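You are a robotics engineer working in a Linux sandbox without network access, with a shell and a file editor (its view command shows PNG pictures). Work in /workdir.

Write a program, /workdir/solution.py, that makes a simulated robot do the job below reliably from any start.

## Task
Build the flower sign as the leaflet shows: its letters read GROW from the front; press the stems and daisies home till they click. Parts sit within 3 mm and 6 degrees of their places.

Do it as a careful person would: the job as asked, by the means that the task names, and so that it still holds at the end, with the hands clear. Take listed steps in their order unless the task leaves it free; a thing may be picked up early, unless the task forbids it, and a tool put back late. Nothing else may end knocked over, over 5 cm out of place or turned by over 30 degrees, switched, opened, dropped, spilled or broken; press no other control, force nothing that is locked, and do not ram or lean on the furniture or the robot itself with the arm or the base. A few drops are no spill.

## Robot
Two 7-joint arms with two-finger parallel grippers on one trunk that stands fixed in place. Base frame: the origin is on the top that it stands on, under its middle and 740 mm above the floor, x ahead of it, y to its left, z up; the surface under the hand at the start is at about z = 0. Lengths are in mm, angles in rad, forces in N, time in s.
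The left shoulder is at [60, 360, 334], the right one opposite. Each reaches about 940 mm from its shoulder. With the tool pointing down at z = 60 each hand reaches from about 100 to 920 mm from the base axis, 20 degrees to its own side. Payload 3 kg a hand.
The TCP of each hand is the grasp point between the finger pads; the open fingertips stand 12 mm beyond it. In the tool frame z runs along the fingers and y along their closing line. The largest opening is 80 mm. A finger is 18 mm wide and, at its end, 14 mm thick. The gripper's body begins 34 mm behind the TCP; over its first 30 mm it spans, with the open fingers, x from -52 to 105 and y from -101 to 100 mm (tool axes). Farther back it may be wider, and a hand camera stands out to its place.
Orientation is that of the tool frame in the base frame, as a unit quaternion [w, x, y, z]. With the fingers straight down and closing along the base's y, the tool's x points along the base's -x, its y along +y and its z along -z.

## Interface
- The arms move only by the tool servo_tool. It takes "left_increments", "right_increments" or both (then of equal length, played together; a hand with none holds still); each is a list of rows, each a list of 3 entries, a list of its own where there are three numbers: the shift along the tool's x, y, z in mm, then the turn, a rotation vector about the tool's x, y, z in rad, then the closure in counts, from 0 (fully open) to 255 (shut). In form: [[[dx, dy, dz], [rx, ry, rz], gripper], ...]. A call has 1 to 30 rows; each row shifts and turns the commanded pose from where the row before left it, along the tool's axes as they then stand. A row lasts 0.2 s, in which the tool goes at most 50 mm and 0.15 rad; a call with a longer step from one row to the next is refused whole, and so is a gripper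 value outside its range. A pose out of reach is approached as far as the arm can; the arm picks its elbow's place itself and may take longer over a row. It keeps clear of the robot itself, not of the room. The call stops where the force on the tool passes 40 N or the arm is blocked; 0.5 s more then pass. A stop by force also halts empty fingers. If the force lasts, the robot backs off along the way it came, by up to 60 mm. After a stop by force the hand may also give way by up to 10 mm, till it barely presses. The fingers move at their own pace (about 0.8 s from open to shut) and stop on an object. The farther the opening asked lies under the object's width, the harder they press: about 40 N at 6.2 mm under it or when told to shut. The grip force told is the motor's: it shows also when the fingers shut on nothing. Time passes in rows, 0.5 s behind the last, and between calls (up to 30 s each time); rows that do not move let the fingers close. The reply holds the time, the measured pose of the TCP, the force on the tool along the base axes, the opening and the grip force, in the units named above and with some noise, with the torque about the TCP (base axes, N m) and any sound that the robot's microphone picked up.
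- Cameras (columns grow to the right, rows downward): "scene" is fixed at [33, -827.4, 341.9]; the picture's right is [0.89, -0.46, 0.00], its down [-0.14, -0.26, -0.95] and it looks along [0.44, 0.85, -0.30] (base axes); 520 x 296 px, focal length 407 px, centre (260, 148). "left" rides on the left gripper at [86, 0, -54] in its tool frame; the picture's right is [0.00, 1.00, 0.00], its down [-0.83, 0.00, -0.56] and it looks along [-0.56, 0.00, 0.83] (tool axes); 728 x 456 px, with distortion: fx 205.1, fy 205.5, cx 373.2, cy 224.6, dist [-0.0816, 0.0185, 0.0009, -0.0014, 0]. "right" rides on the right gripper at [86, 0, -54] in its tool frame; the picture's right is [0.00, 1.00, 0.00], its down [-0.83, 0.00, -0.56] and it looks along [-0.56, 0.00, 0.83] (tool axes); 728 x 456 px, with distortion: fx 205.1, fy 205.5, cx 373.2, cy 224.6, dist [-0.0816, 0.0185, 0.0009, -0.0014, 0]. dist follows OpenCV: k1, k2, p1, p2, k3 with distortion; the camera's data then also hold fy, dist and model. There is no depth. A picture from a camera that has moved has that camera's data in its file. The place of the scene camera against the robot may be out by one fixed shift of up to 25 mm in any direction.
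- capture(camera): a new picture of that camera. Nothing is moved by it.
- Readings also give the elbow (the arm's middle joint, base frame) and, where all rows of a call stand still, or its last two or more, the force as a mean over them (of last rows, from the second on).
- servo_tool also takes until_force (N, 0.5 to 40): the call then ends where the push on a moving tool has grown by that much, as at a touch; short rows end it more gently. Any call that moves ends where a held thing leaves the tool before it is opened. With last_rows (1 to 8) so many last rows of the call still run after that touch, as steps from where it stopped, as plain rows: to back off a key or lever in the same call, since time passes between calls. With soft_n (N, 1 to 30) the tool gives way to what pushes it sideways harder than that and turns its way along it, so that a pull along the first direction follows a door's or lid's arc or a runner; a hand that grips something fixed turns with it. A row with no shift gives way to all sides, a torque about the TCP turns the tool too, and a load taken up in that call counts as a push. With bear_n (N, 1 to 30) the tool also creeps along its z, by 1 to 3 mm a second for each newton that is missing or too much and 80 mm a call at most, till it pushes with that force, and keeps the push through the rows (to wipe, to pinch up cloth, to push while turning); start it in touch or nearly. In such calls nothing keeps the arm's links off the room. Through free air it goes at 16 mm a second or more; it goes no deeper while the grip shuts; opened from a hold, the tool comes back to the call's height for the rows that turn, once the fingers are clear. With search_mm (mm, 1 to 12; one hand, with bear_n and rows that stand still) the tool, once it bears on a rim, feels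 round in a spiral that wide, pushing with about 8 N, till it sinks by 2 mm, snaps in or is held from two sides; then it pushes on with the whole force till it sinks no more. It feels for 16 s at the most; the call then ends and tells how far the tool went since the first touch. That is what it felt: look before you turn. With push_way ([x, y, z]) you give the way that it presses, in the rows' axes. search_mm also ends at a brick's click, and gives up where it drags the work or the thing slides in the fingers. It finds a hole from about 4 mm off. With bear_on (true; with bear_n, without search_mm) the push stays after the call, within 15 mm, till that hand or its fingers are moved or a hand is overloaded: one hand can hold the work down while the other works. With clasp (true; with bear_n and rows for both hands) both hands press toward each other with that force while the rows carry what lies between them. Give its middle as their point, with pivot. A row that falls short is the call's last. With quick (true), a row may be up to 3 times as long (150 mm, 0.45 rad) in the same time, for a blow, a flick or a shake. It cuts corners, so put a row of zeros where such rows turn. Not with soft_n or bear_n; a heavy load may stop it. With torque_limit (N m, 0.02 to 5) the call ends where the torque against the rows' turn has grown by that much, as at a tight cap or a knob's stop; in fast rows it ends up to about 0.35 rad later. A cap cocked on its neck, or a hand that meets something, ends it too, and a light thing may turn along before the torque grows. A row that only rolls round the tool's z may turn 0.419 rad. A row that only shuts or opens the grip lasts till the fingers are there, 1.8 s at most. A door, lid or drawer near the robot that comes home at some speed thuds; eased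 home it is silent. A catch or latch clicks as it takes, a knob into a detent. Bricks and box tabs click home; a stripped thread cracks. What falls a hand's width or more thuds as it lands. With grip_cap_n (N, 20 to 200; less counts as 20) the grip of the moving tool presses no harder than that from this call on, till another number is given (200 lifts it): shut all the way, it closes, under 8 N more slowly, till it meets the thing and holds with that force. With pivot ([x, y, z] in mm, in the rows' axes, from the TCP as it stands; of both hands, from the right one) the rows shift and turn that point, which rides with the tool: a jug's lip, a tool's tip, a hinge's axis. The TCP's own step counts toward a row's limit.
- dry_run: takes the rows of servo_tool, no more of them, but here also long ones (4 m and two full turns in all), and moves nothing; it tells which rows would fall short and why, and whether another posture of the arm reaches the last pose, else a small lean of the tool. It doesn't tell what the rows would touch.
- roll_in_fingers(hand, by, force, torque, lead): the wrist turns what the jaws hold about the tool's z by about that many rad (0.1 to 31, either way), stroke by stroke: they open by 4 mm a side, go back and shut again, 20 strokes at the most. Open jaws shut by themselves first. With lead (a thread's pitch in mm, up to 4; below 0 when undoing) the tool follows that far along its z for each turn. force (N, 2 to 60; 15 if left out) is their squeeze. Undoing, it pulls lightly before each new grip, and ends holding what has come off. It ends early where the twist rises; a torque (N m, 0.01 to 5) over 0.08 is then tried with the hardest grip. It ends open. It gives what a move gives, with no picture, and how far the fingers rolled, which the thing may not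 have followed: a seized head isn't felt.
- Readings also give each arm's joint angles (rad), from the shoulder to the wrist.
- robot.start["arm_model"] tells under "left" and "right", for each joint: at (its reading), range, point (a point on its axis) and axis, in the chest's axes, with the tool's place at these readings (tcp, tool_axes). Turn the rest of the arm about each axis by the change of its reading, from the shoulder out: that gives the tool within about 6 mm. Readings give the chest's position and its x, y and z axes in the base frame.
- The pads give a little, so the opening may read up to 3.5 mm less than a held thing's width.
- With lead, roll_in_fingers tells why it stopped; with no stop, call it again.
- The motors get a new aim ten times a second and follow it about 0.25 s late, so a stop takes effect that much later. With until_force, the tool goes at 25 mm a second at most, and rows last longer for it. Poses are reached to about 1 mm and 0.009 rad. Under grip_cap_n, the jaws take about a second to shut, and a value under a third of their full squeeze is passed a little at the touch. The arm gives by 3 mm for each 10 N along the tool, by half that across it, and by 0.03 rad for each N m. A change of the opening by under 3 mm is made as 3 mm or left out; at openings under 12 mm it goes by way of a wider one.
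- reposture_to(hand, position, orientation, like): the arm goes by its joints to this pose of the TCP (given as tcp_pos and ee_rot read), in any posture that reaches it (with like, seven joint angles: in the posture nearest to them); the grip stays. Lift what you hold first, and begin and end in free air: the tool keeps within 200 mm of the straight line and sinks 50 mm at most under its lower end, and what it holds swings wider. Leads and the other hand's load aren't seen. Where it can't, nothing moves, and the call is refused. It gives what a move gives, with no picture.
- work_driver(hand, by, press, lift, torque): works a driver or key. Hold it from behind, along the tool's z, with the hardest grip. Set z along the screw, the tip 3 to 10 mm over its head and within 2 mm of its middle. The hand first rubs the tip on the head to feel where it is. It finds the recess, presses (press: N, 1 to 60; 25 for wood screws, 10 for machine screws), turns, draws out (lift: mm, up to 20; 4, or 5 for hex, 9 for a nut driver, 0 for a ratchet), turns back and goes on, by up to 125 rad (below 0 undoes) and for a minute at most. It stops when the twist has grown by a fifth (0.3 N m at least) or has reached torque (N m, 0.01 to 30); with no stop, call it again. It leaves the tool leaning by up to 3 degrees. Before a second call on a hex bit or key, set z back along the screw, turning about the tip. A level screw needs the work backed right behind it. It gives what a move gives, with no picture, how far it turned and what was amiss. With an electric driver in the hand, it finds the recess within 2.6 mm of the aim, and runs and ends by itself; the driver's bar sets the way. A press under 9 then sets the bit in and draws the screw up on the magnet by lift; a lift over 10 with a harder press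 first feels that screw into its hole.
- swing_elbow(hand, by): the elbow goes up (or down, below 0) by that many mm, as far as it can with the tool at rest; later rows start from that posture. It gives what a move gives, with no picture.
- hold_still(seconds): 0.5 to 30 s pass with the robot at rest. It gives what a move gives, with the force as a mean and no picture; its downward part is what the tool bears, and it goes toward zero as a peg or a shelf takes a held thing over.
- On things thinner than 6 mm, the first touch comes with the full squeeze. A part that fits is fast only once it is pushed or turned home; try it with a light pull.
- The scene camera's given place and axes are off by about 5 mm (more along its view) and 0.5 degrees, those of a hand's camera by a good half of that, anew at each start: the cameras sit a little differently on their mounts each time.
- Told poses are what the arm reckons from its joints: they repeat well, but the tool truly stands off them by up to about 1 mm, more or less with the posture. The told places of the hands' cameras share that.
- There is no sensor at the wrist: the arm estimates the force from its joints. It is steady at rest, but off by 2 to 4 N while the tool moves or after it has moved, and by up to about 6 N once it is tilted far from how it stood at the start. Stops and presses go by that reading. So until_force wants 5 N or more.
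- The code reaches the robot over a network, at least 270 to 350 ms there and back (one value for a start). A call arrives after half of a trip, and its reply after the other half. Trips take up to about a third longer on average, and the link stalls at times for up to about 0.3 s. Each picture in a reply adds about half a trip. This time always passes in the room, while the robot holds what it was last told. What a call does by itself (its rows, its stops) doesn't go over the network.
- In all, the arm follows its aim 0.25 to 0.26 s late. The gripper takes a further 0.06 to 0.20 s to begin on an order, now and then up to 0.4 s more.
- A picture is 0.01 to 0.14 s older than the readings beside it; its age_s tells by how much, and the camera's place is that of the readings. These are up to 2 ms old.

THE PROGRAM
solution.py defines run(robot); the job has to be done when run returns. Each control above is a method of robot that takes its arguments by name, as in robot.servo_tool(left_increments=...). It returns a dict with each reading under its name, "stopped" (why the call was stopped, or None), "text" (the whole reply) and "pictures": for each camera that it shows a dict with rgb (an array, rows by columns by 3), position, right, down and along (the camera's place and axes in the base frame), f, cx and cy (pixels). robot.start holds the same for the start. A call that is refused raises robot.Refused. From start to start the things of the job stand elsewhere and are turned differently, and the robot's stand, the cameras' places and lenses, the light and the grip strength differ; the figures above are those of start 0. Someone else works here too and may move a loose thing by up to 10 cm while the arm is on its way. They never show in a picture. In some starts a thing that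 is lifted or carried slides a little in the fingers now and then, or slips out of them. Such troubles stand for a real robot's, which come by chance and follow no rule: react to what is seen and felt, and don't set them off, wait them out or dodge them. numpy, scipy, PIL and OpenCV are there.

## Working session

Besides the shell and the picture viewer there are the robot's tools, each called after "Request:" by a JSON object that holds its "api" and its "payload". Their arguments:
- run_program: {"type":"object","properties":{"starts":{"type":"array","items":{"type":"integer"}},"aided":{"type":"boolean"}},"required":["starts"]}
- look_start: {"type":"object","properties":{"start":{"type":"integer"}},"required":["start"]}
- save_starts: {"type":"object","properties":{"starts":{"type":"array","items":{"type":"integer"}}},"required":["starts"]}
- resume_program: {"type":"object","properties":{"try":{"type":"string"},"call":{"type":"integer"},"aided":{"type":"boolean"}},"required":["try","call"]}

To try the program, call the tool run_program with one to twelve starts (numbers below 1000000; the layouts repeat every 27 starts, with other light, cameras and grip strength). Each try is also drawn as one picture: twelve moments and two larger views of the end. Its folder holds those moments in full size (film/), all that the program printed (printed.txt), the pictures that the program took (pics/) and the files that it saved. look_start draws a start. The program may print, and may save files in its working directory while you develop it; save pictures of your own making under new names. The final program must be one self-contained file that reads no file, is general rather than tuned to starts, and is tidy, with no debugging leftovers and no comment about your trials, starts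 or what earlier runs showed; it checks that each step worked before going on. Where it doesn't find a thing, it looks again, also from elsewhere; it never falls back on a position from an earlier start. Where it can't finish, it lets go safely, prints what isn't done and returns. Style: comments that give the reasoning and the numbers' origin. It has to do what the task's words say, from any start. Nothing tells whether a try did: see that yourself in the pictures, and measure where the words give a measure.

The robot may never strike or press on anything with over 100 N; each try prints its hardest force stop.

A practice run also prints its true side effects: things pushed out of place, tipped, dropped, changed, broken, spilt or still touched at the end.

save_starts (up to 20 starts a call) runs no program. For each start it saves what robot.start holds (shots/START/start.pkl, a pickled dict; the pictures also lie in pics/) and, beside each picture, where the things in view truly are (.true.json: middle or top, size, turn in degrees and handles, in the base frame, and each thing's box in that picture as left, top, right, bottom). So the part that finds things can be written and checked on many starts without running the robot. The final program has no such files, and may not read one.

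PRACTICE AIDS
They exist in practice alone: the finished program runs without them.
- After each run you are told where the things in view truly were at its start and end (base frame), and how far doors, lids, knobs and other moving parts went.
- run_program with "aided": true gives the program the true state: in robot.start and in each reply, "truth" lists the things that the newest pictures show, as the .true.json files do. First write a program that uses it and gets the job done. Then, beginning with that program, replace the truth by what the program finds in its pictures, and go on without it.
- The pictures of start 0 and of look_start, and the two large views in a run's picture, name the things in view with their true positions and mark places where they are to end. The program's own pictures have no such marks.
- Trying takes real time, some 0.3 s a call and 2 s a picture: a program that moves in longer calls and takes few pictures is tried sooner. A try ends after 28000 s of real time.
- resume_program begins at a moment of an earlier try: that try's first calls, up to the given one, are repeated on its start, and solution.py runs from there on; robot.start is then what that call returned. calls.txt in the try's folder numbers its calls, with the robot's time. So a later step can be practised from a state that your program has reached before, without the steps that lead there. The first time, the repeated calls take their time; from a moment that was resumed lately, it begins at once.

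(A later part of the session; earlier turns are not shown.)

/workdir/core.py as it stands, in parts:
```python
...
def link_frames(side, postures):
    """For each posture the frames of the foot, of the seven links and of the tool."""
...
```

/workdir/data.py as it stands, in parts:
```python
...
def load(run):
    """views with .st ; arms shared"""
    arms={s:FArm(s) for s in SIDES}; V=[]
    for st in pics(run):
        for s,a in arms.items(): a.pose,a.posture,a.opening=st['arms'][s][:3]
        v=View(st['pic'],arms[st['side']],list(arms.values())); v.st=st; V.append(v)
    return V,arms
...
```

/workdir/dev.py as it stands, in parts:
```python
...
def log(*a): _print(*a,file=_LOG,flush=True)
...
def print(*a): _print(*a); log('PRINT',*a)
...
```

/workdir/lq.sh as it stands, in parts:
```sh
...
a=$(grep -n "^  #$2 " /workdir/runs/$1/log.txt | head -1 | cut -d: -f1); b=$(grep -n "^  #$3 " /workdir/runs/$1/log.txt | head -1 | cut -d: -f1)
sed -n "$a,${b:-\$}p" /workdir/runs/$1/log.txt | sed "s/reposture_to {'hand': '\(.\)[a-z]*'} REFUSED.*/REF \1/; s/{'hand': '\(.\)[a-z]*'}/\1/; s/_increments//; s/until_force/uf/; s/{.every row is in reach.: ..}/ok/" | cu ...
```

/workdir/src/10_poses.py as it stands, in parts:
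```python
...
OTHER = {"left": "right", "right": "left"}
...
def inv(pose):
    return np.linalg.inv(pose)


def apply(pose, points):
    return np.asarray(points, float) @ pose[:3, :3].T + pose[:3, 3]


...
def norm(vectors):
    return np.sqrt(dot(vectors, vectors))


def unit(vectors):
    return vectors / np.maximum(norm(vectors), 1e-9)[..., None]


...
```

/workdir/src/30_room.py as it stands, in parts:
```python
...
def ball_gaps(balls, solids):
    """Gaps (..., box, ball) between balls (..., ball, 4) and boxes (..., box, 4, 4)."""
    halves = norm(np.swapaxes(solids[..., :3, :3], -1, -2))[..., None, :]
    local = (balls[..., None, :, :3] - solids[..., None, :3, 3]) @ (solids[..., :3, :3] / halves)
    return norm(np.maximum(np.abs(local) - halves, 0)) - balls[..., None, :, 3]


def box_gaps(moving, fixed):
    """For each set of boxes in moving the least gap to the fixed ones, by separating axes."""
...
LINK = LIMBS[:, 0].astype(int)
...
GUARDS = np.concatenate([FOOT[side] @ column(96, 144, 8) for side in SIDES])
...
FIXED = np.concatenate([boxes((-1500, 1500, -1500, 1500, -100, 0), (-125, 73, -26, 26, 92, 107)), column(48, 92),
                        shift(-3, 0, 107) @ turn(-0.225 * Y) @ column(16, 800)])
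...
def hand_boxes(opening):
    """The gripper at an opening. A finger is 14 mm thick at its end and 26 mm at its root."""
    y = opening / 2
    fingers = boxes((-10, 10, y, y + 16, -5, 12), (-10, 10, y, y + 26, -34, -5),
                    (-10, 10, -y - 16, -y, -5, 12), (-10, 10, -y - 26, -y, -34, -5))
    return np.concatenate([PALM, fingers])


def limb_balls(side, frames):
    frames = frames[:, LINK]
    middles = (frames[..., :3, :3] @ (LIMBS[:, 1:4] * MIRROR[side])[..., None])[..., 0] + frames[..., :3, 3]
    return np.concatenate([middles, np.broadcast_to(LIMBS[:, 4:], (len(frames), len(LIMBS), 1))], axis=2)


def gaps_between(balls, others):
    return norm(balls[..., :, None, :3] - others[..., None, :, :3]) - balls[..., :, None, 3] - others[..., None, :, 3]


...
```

```bash
cd /workdir; cat > t41.py <<'E'
from t37 import *
R=[e for e in pickle.load(open('guard.pkl','rb')) if e['why']=='other']
g=np.linspace(-1,1,21); G=np.array(np.meshgrid(g,g,g)).reshape(3,-1).T; G=G[np.abs(G).max(1)==1]
rows=[]
for e in R:
    s=e['side']; fr=link_frames(s,e['q']); H=fr[0,8]@hand_boxes(e['op']); fo=link_frames(OTHER[s],e['oq'])
    B=limb_balls(s,fr)[0]; O=limb_balls(OTHER[s],fo)[0]
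    gg=ball_gaps(O,H); i,j=np.unravel_index(gg.argmin(),gg.shape)
    g2=gaps_between(B[LINK>=5],O); 
    if box_gaps(H[None],GUARDS)[0]<12 or ball_gaps(B[LINK>=4],FIXED[1:]).min()<0: continue
    F=inv(fo[0,1])
    m=np.array([1,1,1]) if OTHER[s]=='right' else np.array([1,-1,1])
    if gg.min()<g2.min():
        P=apply(H[i],G); p=P[norm(P-O[j,:3]).argmin()]
        rows.append((f'h{i}',apply(F,p)*m,gg.min(),j,apply(inv(fr[0,8]),p)))
    else:
        a,b=np.unravel_index(g2.argmin(),g2.shape); c=B[LINK>=5][a]; p=c[:3]+c[3]*unit(O[b,:3]-c[:3])
        k=np.nonzero(LINK>=5)[0][a]
        rows.append((f'L{LINK[k]}.{k}',apply(F,p)*m,g2.min(),b,apply(inv(fr[0,1+LINK[k]-1]),p)))
np.set_printoptions(precision=0)
for n,p,gp,j,t in sorted(rows,key=lambda r:(r[0][:2],r[1][2]))[::2]: print(n,p.round(),'rcol %.0f rsh %.0f gap %.0f'%(np.hypot(p[0],p[1]),np.hypot(p[0],p[2]),gp),j,t.round())
E
OMP_NUM_THREADS=1 python3 t41.py
```

```text
L5.22 [ 60.  38. -12.] rcol 71 rsh 61 gap 1 8 [   2. -125.   -3.]
L5.22 [54. 82. -5.] rcol 98 rsh 54 gap -0 9 [   6. -125.   -1.]
L5.22 [ 63. -40.   5.] rcol 75 rsh 63 gap 4 4 [-28. 107.  27.]
L5.22 [15. 87.  8.] rcol 88 rsh 17 gap -37 9 [ 16. 120.  14.]
L5.22 [65. 35. 16.] rcol 74 rsh 67 gap 7 8 [ -13. -110.   34.]
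L5.22 [ 48. -48.  23.] rcol 68 rsh 53 gap -4 4 [ -9. 117.  25.]
L5.22 [ 45. -49.  27.] rcol 66 rsh 53 gap -4 4 [ -3. 119.  24.]
L6.29 [ 40. 102. -32.] rcol 109 rsh 51 gap 1 9 [104.  72. -17.]
L6.29 [ 28. 132. -11.] rcol 135 rsh 31 gap 5 9 [132.  48.   7.]
L6.29 [ 68. -78.   5.] rcol 104 rsh 68 gap 13 3 [130.  49. -12.]
L6.30 [68. 38.  6.] rcol 78 rsh 69 gap 9 8 [121.  -5. -35.]
L6.29 [  54. -107.   17.] rcol 120 rsh 57 gap 8 3 [111.  44. -40.]
L6.29 [-20. 149.  18.] rcol 150 rsh 27 gap 19 9 [127.  26.  27.]
L6.29 [64. 22. 21.] rcol 68 rsh 68 gap 8 8 [134.  32.  15.]
L6.29 [66. 91. 26.] rcol 112 rsh 71 gap 17 9 [124.  37. -31.]
L6.30 [ 29. 141.  33.] rcol 144 rsh 44 gap 20 9 [135.  -9.  10.]
L6.30 [ 50. -98.  34.] rcol 110 rsh 60 gap 8 3 [116. -10. -39.]
L6.30 [ 47. 124.  39.] rcol 133 rsh 61 gap 20 9 [135. -10. -11.]
L6.29 [  44. -117.   40.] rcol 125 rsh 60 gap 15 3 [104.  28. -45.]
L6.30 [ 33. 136.  41.] rcol 140 rsh 53 gap 22 9 [136. -12.   4.]
L6.29 [ 42. 122.  44.] rcol 129 rsh 61 gap 19 9 [135.  25.  -7.]
L7.33 [  53. -107.  -36.] rcol 120 rsh 64 gap 15 3 [ -6. -87.  58.]
L7.31 [70. 31. 19.] rcol 76 rsh 72 gap 12 8 [44. -3. 74.]
h1 [  61.    5. -121.] rcol 61 rsh 135 gap 4 6 [ 30. 101. -59.]
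h1 [  59.   24. -120.] rcol 63 rsh 134 gap 6 6 [-30. 101. -62.]
h1 [  58.   34. -119.] rcol 67 rsh 132 gap 10 6 [  15. -101.  -68.]
h1 [  60.    2. -118.] rcol 60 rsh 132 gap 3 6 [ 30. 101. -71.]
h1 [  51.   19. -113.] rcol 55 rsh 124 gap -2 6 [-30. 101. -80.]
h1 [ 48. -36. -96.] rcol 60 rsh 108 gap 8 6 [ -30. -101. -110.]
h1 [ 57.  12. -50.] rcol 58 rsh 75 gap 2 5 [ 30. 101. -50.]
h1 [ 53.  -3. -47.] rcol 53 rsh 71 gap -2 5 [  30. -101.  -50.]
h1 [ 66. -43. -28.] rcol 79 rsh 72 gap 13 4 [ -30. -101. -110.]
h1 [ 57.  82. -18.] rcol 100 rsh 60 gap 5 9 [ -12. -101. -110.]
h1 [ 51.  68. -16.] rcol 85 rsh 54 gap 0 9 [ -30. -101. -110.]
h1 [ 59.  33. -14.] rcol 67 rsh 60 gap 0 8 [ -30.  101. -110.]
h1 [ 50.  85. -14.] rcol 99 rsh 52 gap -3 9 [ -24. -101. -110.]
h1 [ 60.  34. -11.] rcol 69 rsh 61 gap 2 8 [ -24. -101. -110.]
h1 [ 62. -10.  -9.] rcol 62 rsh 62 gap 5 4 [ -18.  101. -110.]
h1 [ 65. -98.  -6.] rcol 117 rsh 65 gap 12 3 [-30. 101. -95.]
h1 [71. 51. -3.] rcol 87 rsh 71 gap 14 8 [ 30. 101. -98.]
h1 [ 67. -37.  -2.] rcol 76 rsh 67 gap 7 4 [ -30. -101. -110.]
h1 [52. 22. -2.] rcol 57 rsh 52 gap -7 8 [ -30. -101. -101.]
h1 [ 62. -85.  -1.] rcol 106 rsh 62 gap 7 3 [ -30.  101. -101.]
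h1 [ 66. -17.  -1.] rcol 68 rsh 66 gap 7 4 [ -30.  101. -101.]
h1 [ 48. 102.  -1.] rcol 113 rsh 48 gap -2 9 [ -30.   81. -110.]
h1 [ 73. -86.  -1.] rcol 112 rsh 73 gap 18 3 [   3.  101. -104.]
h1 [66. 32. -0.] rcol 74 rsh 66 gap 6 8 [  30. -101. -110.]
h1 [ 64. -26.  -0.] rcol 69 rsh 64 gap 4 4 [  30. -101. -110.]
h1 [55. 34.  0.] rcol 65 rsh 55 gap -5 8 [ -30.  101. -110.]
h1 [50. 61.  1.] rcol 79 rsh 50 gap -1 9 [ -30.  101. -110.]
h1 [65. 45.  2.] rcol 79 rsh 65 gap 6 8 [  30.  101. -110.]
h1 [53. 30.  4.] rcol 61 rsh 54 gap -6 8 [ -30.  101. -110.]
h2 [ 74. -41. -26.] rcol 85 rsh 78 gap 19 4 [-52. -16. -82.]
h3 [  55.  -12. -150.] rcol 56 rsh 159 gap 2 7 [111.  -2. -48.]
h3 [  54.  -43. -123.] rcol 68 rsh 134 gap 11 6 [111. -20. -57.]
h3 [  48.  -51. -119.] rcol 70 rsh 128 gap 13 6 [111.  20. -69.]
h3 [  50.   -3. -115.] rcol 50 rsh 126 gap -7 6 [111.  20. -48.]
h3 [ 59.   9. -48.] rcol 60 rsh 76 gap 4 5 [111. -20. -48.]
h3 [ 57. -69. -20.] rcol 90 rsh 61 gap 7 3 [111.  20. -48.]
h3 [ 54.  27. -19.] rcol 60 rsh 57 gap -3 8 [111.  20. -83.]
h3 [ 57. -75. -18.] rcol 94 rsh 60 gap 5 3 [111.  20. -50.]
h3 [ 63.  26. -17.] rcol 68 rsh 65 gap 5 8 [111. -20. -57.]
h3 [ 63.  36. -11.] rcol 73 rsh 64 gap 5 8 [111. -20. -72.]
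h3 [59. 19. -8.] rcol 62 rsh 60 gap 1 8 [111.  20. -80.]
```

```bash
cd /workdir; for r in 55 27 57 74 78; do echo "== $r"; grep -n "Setback.*stopped [0-9]* mm over" runs/024_start$r/log.txt; done; grep -h "^LEFT" runs/024*/log.txt | awk '{k=$2; if($2=="pot")k="pot"; if($3=="stem")k="stem"; if($3=="daisy")k="daisy"; for(i=1;i<=NF;i++) if($i=="of") v=$(i-1); a[k]=a[k]" "v} END{for(k in a) print k": "a[k]}'
```

```text
== 55
267:PRINT Setback: the G stopped 11 mm over its place
== 27
89:PRINT Setback: the G stopped 11 mm over its place
== 57
238:PRINT Setback: the O stopped 9 mm over its place
266:PRINT Setback: the O stopped 8 mm over its place
== 74
109:PRINT Setback: the G stopped 10 mm over its place
142:PRINT Setback: the G stopped 10 mm over its place
== 78
306:PRINT Setback: the short stem stopped 13 mm over its place
O:  1.6 13.5 2.7 10.9 10.8 10.2 10.3 11.7 11.4 12.9 13.0 2.5 11.5 11.4 2.3 12.6 12.3 11.9 11.7 2.6 2.6 2.4 1.9
daisy:  0.5 0.8 4.2 -0.3 5.5 -1.8 -1.6 2.3 7.5 4.5 1.9 3.6 0.7 0.9 1.2 -0.1 3.6 2.0 0.6 0.0 8.0 5.9 5.2 3.5
R:  10.9 12.4 12.4 12.7 3.0 2.9 1.3 13.3 2.2 14.3 14.5 3.9 3.0 2.9 2.9 1.1 10.3 1.0 2.1
G:  12.3 12.4 1.8 12.9 13.1 12.2 12.8 11.3 11.5 1.9 2.2 12.7 12.4 12.6 1.7 1.7 2.2 13.1 13.3 1.5 12.5 12.7 12.2 13.0 12.8 2.6 1.5 1.6 12.5 12.5
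pot:  -0.2 -0.3 0.1 0.6 -0.2 -0.1 -0.3 0.5 1.1 0.5 -0.5 0.0 0.1 -0.7 0.3 0.0 0.2 0.1 -0.4 -0.2
W:  0.9 1.1 0.8 0.8 0.3 2.0 1.4 2.3 1.9 1.5 0.8
stem:  14.6 0.7 1.4 0.4 1.1 -0.2 1.6 1.9 1.6 2.0 1.7 15.4 1.6 14.8 14.4 0.2 0.6 15.8 15.8 0.5 14.5 0.4 0.9 3.3 1.0 15.0 14.8 14.2 0.5 1.4
```

```bash
cd /workdir; sed -n 60,125p runs/024_start27/log.txt | sed "s/{'hand': '\(.\)[a-z]*'}/\1/; s/_increments//; s/until_force/uf/; s/ q \[[^]]*\]//; s/'stopped': \"stopped in //" | grep -v "view0\|dry" | cut -c1-190
```

```text
  #47 106.3 servo {'right': 1} [383.6 223.5  87.1] F [0.5 1.8 1.3] w 17.7 36.8  
  #48 108.0 servo {'right': 4} [384.  223.5 131.7] F [-0.7  1.4 -0.2] w 17.7 36.0  
=== PUT G seat
  #49 109.9 repos r [360.1 171.8 373.7] F [0.1 1.6 2.1] w 17.7 35.7 dq 0.04 
  #50 114.7 repos r [208.  160.2 209.4] F [-1.4  1.9  2.5] w 17.7 36.4 dq 0.03 
  #51 116.0 repos r [208.1 159.7 138.9] F [-1.3  1.9  1. ] w 17.7 36.2 dq 0.05 
   hold G True m [0.65 0.69] foot moved [ 0.2  0.1 -1. ] pitch -0.1 err [0.9 1.1 2.1] tilt 0.1/1 dyaw -0.3
   refit plinth m 0.71 n 131 moved [0.4 0.4 0. ] err [ 0.1  0.5 -0. ] tilt 0.0/0 dyaw -0.2
   here plinth [-0.02  0.    0.2  -0.    0.02 -0.  ]
  #55 120.4 servo {'right': 3, 'uf': 12} [207.9 160.  114.1] F [0.6 1.4 1.6] w 17.7 36.0  
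   hold G True m [0.68 0.71] foot moved [ 0.1  0.1 -0.3] pitch -0.2 err [0.  2.2 1.6] tilt 0.3/1 dyaw 0.1
   refit plinth m 0.70 n 135 moved [-0.1 -0.2  0. ] err [ 0.   0.3 -0. ] tilt 0.0/0 dyaw -0.2
   here plinth [0.01 0.   0.27 0.   0.01 0.  ]
  #58 123.5 servo {'right': 1, 'uf': 12} [207.  160.  107.6] F [-0.5  2.9  2.5] w 17.7 35.7  
  #59 125.3 servo {'right': 5, 'uf': 13} [208.4 159.5 105.2] F [-0.4  1.2  2.7] w 17.7 35.9  {row 4 (right hand): the force on the tool changed by as much as was asked; the commanded pose no
LEFT G 12.3 of 11.0 
  #60 126.3 servo {'right': 1} [208.5 159.4 108.1] F [-0.8  0.3  0.9] w 17.7 36.4  
   hold G True m [0.66 0.69] foot moved [-0.2 -0.1 -0.3] pitch -0.3 err [0.3 2.8 1.7] tilt 0.5/3 dyaw -0.3
   refit plinth m 0.67 n 133 moved [0.4 0.2 0. ] err [ 0.4  0.5 -0. ] tilt 0.0/0 dyaw -0.1
   here plinth [ 0.    0.01  0.27 -0.    0.01  0.  ]
  #63 129.5 servo {'right': 1, 'uf': 12} [208.3 159.7 107.9] F [0.5 0.7 0.3] w 17.7 36.2  
  #64 131.1 servo {'right': 5, 'uf': 13} [208.  159.7 105. ] F [-0.8  1.1  2.3] w 17.7 35.9  {row 4 (right hand): the force on the tool changed by as much as was asked; the commanded pose no
LEFT G 12.4 of 11.0 
  #65 132.2 servo {'right': 1} [207.9 159.8 107.8] F [-0.5  1.3  0.2] w 17.7 36.0  
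  #66 149.6 servo {'right': 2, 'bear_n': 12, 'search_mm': 4} [206.2 162.5 103.1] F [-0.2 -0.9 11.4] w 17.7 36.3  {'the right tool went since the first touch': [-1.8, 2.7, -1.8]}
PRINT Setback: the G stopped 11 mm over its place
=== PUT G seat
  #67 151.3 servo {'right': 4} [205.6 160.9 135.3] F [-0.8  0.5  1.4] w 17.7 36.0  
  #68 152.7 repos r [205.9 161.1 205.3] F [-1.3  1.5  0.6] w 17.7 35.6 dq 0.00 
  #69 154.5 repos r [208.6 159.6 137.5] F [-2.5  0.7  1.5] w 17.7 36.5 dq 0.01 
   hold G True m [0.55 0.67] foot moved [-6.2  0.9 -1.8] pitch -6.2 err [0.  2.2 2.8] tilt 6.4/7 dyaw 0.2
   refit plinth m 0.72 n 138 moved [-0.4  0.4  0. ] err [ 0.1  0.9 -0. ] tilt 0.0/0 dyaw -0.2
   here plinth [-0.05 -0.01  0.36 -0.    0.05 -0.  ]
  #73 159.0 servo {'right': 3, 'uf': 12} [207.2 159.5 111.7] F [-0.7  1.4  2.4] w 17.7 36.0  
   hold G True m [0.69 0.69] foot moved [-0.2 -0.   0. ] pitch -0.3 err [0.5 1.6 2. ] tilt 0.3/0 dyaw -0.8
   refit plinth m 0.69 n 117 moved [-0.3 -0.4  0. ] err [-0.2  0.5 -0. ] tilt 0.0/0 dyaw -0.3
   here plinth [-0.   -0.03  0.33 -0.    0.04 -0.01]
  #76 162.1 servo {'right': 1, 'uf': 12} [207.7 159.3 106. ] F [-0.7  1.3  3.1] w 17.7 36.3  
  #77 164.0 servo {'right': 5, 'uf': 13} [208.1 159.9  93. ] F [-0.7  2.4  9.2] w 17.7 36.0  
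LEFT G 1.8 of 11.0 
  #78 165.7 servo {'right': 1} [208.  159.8  92.9] F [-1.2  0.2  3.1] w 27.6 0.1  
  #79 167.4 servo {'right': 4} [208.2 158.3 134.2] F [-1.5  1.7  0.7] w 27.6 0.1  
REVIEW ['G']
   seat G m 0.65 n 85 [-1.1 -0.2  2.  -0.6 -1.1 -0. ] True
=== DONE
ORDER ['R', 'W', 'O'] 2s
=== TAKE R r0 cost 0.4  real 322
  #82 173.5 servo {'right': 1} [208.1 158.4 134. ] F [-1.7  1.6  0.9] w 27.6 0.1  
  #83 175.3 repos r [330.5 148.4 332.3] F [-1.4  1.2  3.4] w 27.6 0.0 dq 0.01 
  #84 179.7 repos r [313.4 224.1 131.6] F [-0.6  1.8  2.9] w 27.6 0.0 dq 0.03 
   refit R m 0.51 n 84 moved [-0.2 -0.5  0.1] err [ 0.3 -0.   0.1] tilt 0.4/0 dyaw -0.0
  #88 184.0 servo {'right': 2, 'uf': 12} [313.3 224.1 112.9] F [-1.1  1.9  1.7] w 27.6 0.1  
   refit R m 0.57 n 85 moved [-0.2  0.6  0.1] err [0.  0.5 0.2] tilt 0.5/0 dyaw -0.4
  #91 187.9 servo {'right': 2, 'uf': 12} [313.6 224.9  86.4] F [-1.1  2.6  3. ] w 27.6 0.1  
```

```bash
cd /workdir; cat > lf.sh <<'E'
#!/bin/bash
# usage: lf.sh run 'start regex' nlines [occurrence] [width]
a=$(grep -n "$2" /workdir/runs/$1/log.txt | sed -n "${4:-1}p" | cut -d: -f1)
sed -n "$a,$((a+$3))p" /workdir/runs/$1/log.txt | sed "s/reposture_to {'hand': '\(.\)[a-z]*'} REFUSED.*/REF \1/; s/{'hand': '\(.\)[a-z]*'}/\1/; s/_increments//; s/until_force/uf/; s/ q \[[^]]*\]//; s/'stopped': .stopped in row [0-9]* ([a-z]* hand): the force on the tool changed[^}]*measured one./STOP/; s/'stopped': .stopped in row [0-9]* ([a-z]* hand): the force on the tool changed.*readings[^\"]*\"/STOP/; s/^ *//; s/  */ /g" | grep -v "dry . {'every\|^here" | cut -c1-${5:-170}
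E
chmod +x lf.sh; ./lf.sh 024_start60 "TAKE purple" 75 | grep -v "repos\|refit plinth"; echo; ./lf.sh 024_start78 "PUT white" 50 | grep -v "repos\|refit plinth"
```

```text
=== TAKE purple daisy l15 cost 2.3 real 842
#337 587.4 servo {'left': 1} [ 143. -156.1 61.5] F [-0.1 -2.6 1.9] w 55.4 0.0 
#339 view062 left
refit purple daisy m 0.55 n 105 moved [-0.1 0.7 -0. ] err [-0.2 0.4 0. ] tilt 0.2/0
#341 591.3 servo {'left': 2, 'uf': 12} [ 142.7 -155.4 41.7] F [ 0.6 -1.7 3.8] w 55.4 0.0 
#343 view063 left
refit purple daisy m 0.57 n 100 moved [-0. 0. -0.] err [-0.3 0.5 0. ] tilt 0.1/0
#344 595.0 servo {'left': 2, 'uf': 12} [ 142.2 -155. 16.6] F [ 1.5 -0.9 2. ] w 55.4 0.0 
#346 view064 left
refit purple daisy m 0.53 n 93 moved [-0.7 -0.3 -0. ] err [-0.9 0.2 -0. ] tilt 0.1/0
#347 598.6 servo {'left': 1} [ 142.6 -155.1 16.7] F [ 0.5 -1.1 2.5] w 44.5 22.7 
#348 600.3 servo {'left': 4} [ 142.4 -155. 61.6] F [-2. -0.9 0.1] w 44.5 23.1 
=== PUT purple daisy seat
#356 view065 left
hold purple daisy True m [0.55 0.5 0.5 0.55 0.5 0.5 ] foot moved [0.1 0.1 0.3] pitch 0.3 err [-0.5 -0.5 1.4] tilt 0.4/0
#358 616.8 servo {'left': 3, 'uf': 12} [282.9 426.4 138.2] F [ 0.7 -1.2 2.3] w 44.5 23.1 
#360 view066 left
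hold purple daisy True m [0.55 0.54 0.51 0.55 0.55 0.51] foot moved [-0.1 -0. 0. ] pitch 0.1 err [-1. -0.6 1.3] tilt 0.1/0
#361 619.7 servo {'left': 1, 'uf': 12} [281.7 426.2 132.6] F [ 0.7 -0.9 1. ] w 44.5 22.4 
#362 621.5 servo {'left': 4, 'uf': 13} [283.7 427.3 125.8] F [0.7 0.5 1.2] w 44.2 22.3 {'stopped': "stopped in row 4 (left hand): the force on the tool changed by as much
LEFT purple daisy 5.5 of 8.0 
#363 624.1 servo {'left': 9, 'uf': 22} [284. 426.8 119.1] F [ 0.4 1.8 20.2] w 44.2 22.2 
PRESS 22 
#364 626.7 servo {'left': 9, 'uf': 34} [283.6 427.2 109.3] F [ 1.4 3.1 26.6] w 43.8 21.3 
PRESS 34 
PRINT Setback: the purple daisy did not click
=== PUT purple daisy seat
#365 628.5 servo {'left': 5} [282.3 425.7 157.6] F [-1. -1.2 0.2] w 43.8 21.7 
#368 view067 left
hold purple daisy False m [0.05 0.06 0.06 0.06 0.1 0.08] foot moved [0. 0. 0.] pitch 0.0 err [ 1.1 0.9 -12.4] tilt 0.3/43
#370 634.6 servo {'left': 3, 'uf': 12} [281.6 427.2 137.4] F [-0.8 -1.6 1.4] w 43.8 22.1 
#372 view068 left
hold purple daisy False m [0.05 0.06 0.08 0.05 0.09 0.07] foot moved [0. 0. 0.] pitch 0.0 err [ 1.1 0.8 -12.5] tilt 0.2/42
#373 638.2 servo {'left': 1, 'uf': 12} [282.2 426.7 132.7] F [-0.3 -0.7 3.6] w 43.8 21.8 
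#374 639.9 servo {'left': 4, 'uf': 13} [282.4 426.3 118.5] F [-0.3 -0.2 3. ] w 43.8 21.5 
LEFT purple daisy -1.8 of 8.0 
#375 642.2 servo {'left': 9, 'uf': 22} [283.2 426.8 116.7] F [-1.5 -0.5 0.4] w 43.8 21.9 {'stopped': "stopped in row 8 (left hand): the force on the tool changed by as mu
PRESS 22 
#376 644.9 servo {'left': 9, 'uf': 34} [283.2 427.2 112. ] F [ 2.3 0.5 23.4] w 43.8 21.0 
PRESS 34 
PRINT Setback: the purple daisy did not click
=== PUT purple daisy seat
#377 646.7 servo {'left': 5} [281.7 425.6 158. ] F [ 1.1 -0.9 0.4] w 43.8 21.5 
#380 view069 left
hold purple daisy False m [0.04 0.03 0.03 0.05 0.05 0.05] foot moved [0. 0. 0.] pitch 0.0 err [ -0.4 0.2 -16.1] tilt 0.1/66
#382 652.8 servo {'left': 3, 'uf': 12} [281.9 426.9 138.8] F [ 1.3 -2.3 3.4] w 43.8 21.9 
#384 view070 left
hold purple daisy False m [0.04 0.03 0.04 0.05 0.04 0.05] foot moved [0. 0. 0.] pitch 0.0 err [ 0.4 -0.6 -16.1] tilt 0.1/66

=== PUT white daisy seat
#417 view081 left
hold white daisy True m [0.09 0.28 0.28 0.12 0.28 0.3 ] foot moved [ 0.1 -0. -0.1] pitch 0.2 err [ 0.9 -1.1 0.8] tilt 0.3/1
#419 721.3 servo {'left': 3, 'uf': 12} [ 401.4 -173.4 171.3] F [-0.9 0.7 2.9] w 44.4 37.8 
#421 view082 left
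hold white daisy False m [0.21 0.2 0.22 0.21 0.2 0.21] foot moved [0. 0. 0.] pitch 0.0 err [ 0.5 -1.5 0.9] tilt 0.3/1
#422 725.2 servo {'left': 1, 'uf': 12} [ 399. -173.5 164.3] F [-0.8 1.4 2.2] w 44.4 37.5 
#423 727.1 servo {'left': 4, 'uf': 13} [ 400.1 -173.2 160.8] F [0. 0.3 3.4] w 44.4 37.9 {'stopped': "stopped in row 4 (left hand): the force on the tool changed by as muc
LEFT white daisy 8.0 of 8.0 
#424 729.8 servo {'left': 9, 'uf': 22} [ 400.9 -174.3 160.5] F [-3. 4.5 23.6] w 44.4 37.8 
PRESS 22 
#425 732.5 servo {'left': 9, 'uf': 34} [ 400.6 -174.5 152.2] F [-4.7 7.3 31.5] w 43.8 35.6 
PRESS 34 
PRINT Setback: the white daisy did not click
=== PUT white daisy seat
#426 734.2 servo {'left': 4} [ 400.6 -173.5 182.6] F [-0.4 1.3 0. ] w 43.8 35.3 
#429 view083 left
hold white daisy False m [0.09 0.09 0.08 0.09 0.12 0.13] foot moved [0. 0. 0.] pitch 0.0 err [-1. 0.6 -3. ] tilt 0.2/40
#431 740.5 servo {'left': 3, 'uf': 12} [ 401.3 -173.3 171.5] F [-2.2 0.9 1.4] w 43.8 35.7 
#433 view084 left
hold white daisy False m [0.08 0.06 0.07 0.11 0.1 0.08] foot moved [0. 0. 0.] pitch 0.0 err [-0.8 0.6 -2. ] tilt 0.3/40
#434 744.4 servo {'left': 1, 'uf': 12} [ 399.4 -173.5 164.5] F [0.3 0.3 3.3] w 43.8 35.6 
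#435 746.3 servo {'left': 4, 'uf': 13} [ 399.9 -173.7 158.7] F [-0.7 2. 4.7] w 43.8 35.5 {'stopped': "stopped in row 4 (left hand): the force on the tool changed by as mu
LEFT white daisy 5.9 of 8.0 
#436 749.5 servo {'left': 9, 'uf': 22} [ 400.1 -174.1 159.2] F [-1.1 1.1 5.4] w 43.8 35.7 {'stopped': "stopped in row 9 (left hand): the force on the tool changed by as m
PRESS 22 
#437 752.2 servo {'left': 9, 'uf': 34} [ 400.9 -175.4 158.7] F [-4.7 6.2 26. ] w 43.8 35.5 
PRESS 34 
PRINT Setback: the white daisy did not click
=== PUT white daisy seat
#438 754.0 servo {'left': 4} [ 399.4 -173. 184.7] F [-0.9 0.8 1.7] w 43.8 35.3 
#441 view085 left
hold white daisy False m [0.09 0.1 0.07 0.12 0.11 0.14] foot moved [0. 0. 0.] pitch 0.0 err [-0.8 0.7 -2.2] tilt 0.1/40
#443 760.1 servo {'left': 3, 'uf': 12} [ 401.1 -174.2 170.8] F [-1.4 1.9 2.3] w 43.8 35.8 
```

```bash
cd /workdir; ls; wc -l src/*.py; cat build.sh mk.sh
```

```text
C.pkl
__pycache__
bd.py
build.sh
cal0.pkl
cal0.py
cols.pkl
core.py
data.py
dev.py
devlog.py
e1.py
e2.py
e3.py
e3lib.py
e4.py
e5.py
e6.py
e7.py
e8.py
e9.py
geo.py
guard.pkl
kin.py
lf.sh
lg.sh
lib0.py
lq.sh
mk.sh
mont.py
ms.py
o1.txt
o2.txt
pics
r1.pkl
r2.pkl
rp.py
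runs
shots
sl.sh
solution.py
src
src_bak1
start0
t1.py
t10.py
t11.py
t12.py
t13.py
t14.py
t15.py
t16.py
t17.py
t18.py
t19.py
t2.py
t20.py
t21.py
t22.py
t23.py
t24.py
t25.py
t26.py
t27.py
t28.py
t29.py
t3.py
t30.py
t31.py
t32.py
t33.py
t34.py
t35.py
t36.py
t37.py
t38.py
t39.py
t4.py
t40.py
t41.py
t5.py
t6.py
t7.py
t8.py
t9.py
t_dbg.py
t_guard.py
t_guard2.py
t_guard3.py
t_guard4.py
t_guard5.py
t_ik.py
t_legs.py
t_ov.py
t_plan.py
t_reach.py
t_ref.py
tab.py
tab2.py
truthkit.py
v
w1.pkl
w2.pkl
    92 src/10_poses.py
    96 src/20_kinematics.py
   120 src/30_room.py
   115 src/35_shapes.py
   221 src/40_kit.py
   148 src/50_reach.py
   112 src/60_arm.py
   160 src/65_view.py
   154 src/70_fit.py
    76 src/72_search.py
   183 src/75_sight.py
   221 src/78_plan.py
   159 src/80_job.py
   187 src/85_build.py
  2044 total
#!/bin/bash
# usage: build.sh [tail files]
cd /workdir; cat src/[0-9]*.py "$@" > solution.py; python3 -m py_compile solution.py && wc -l solution.py
#!/bin/bash
cd /workdir; cat src/[0-9]*.py > core.py
```

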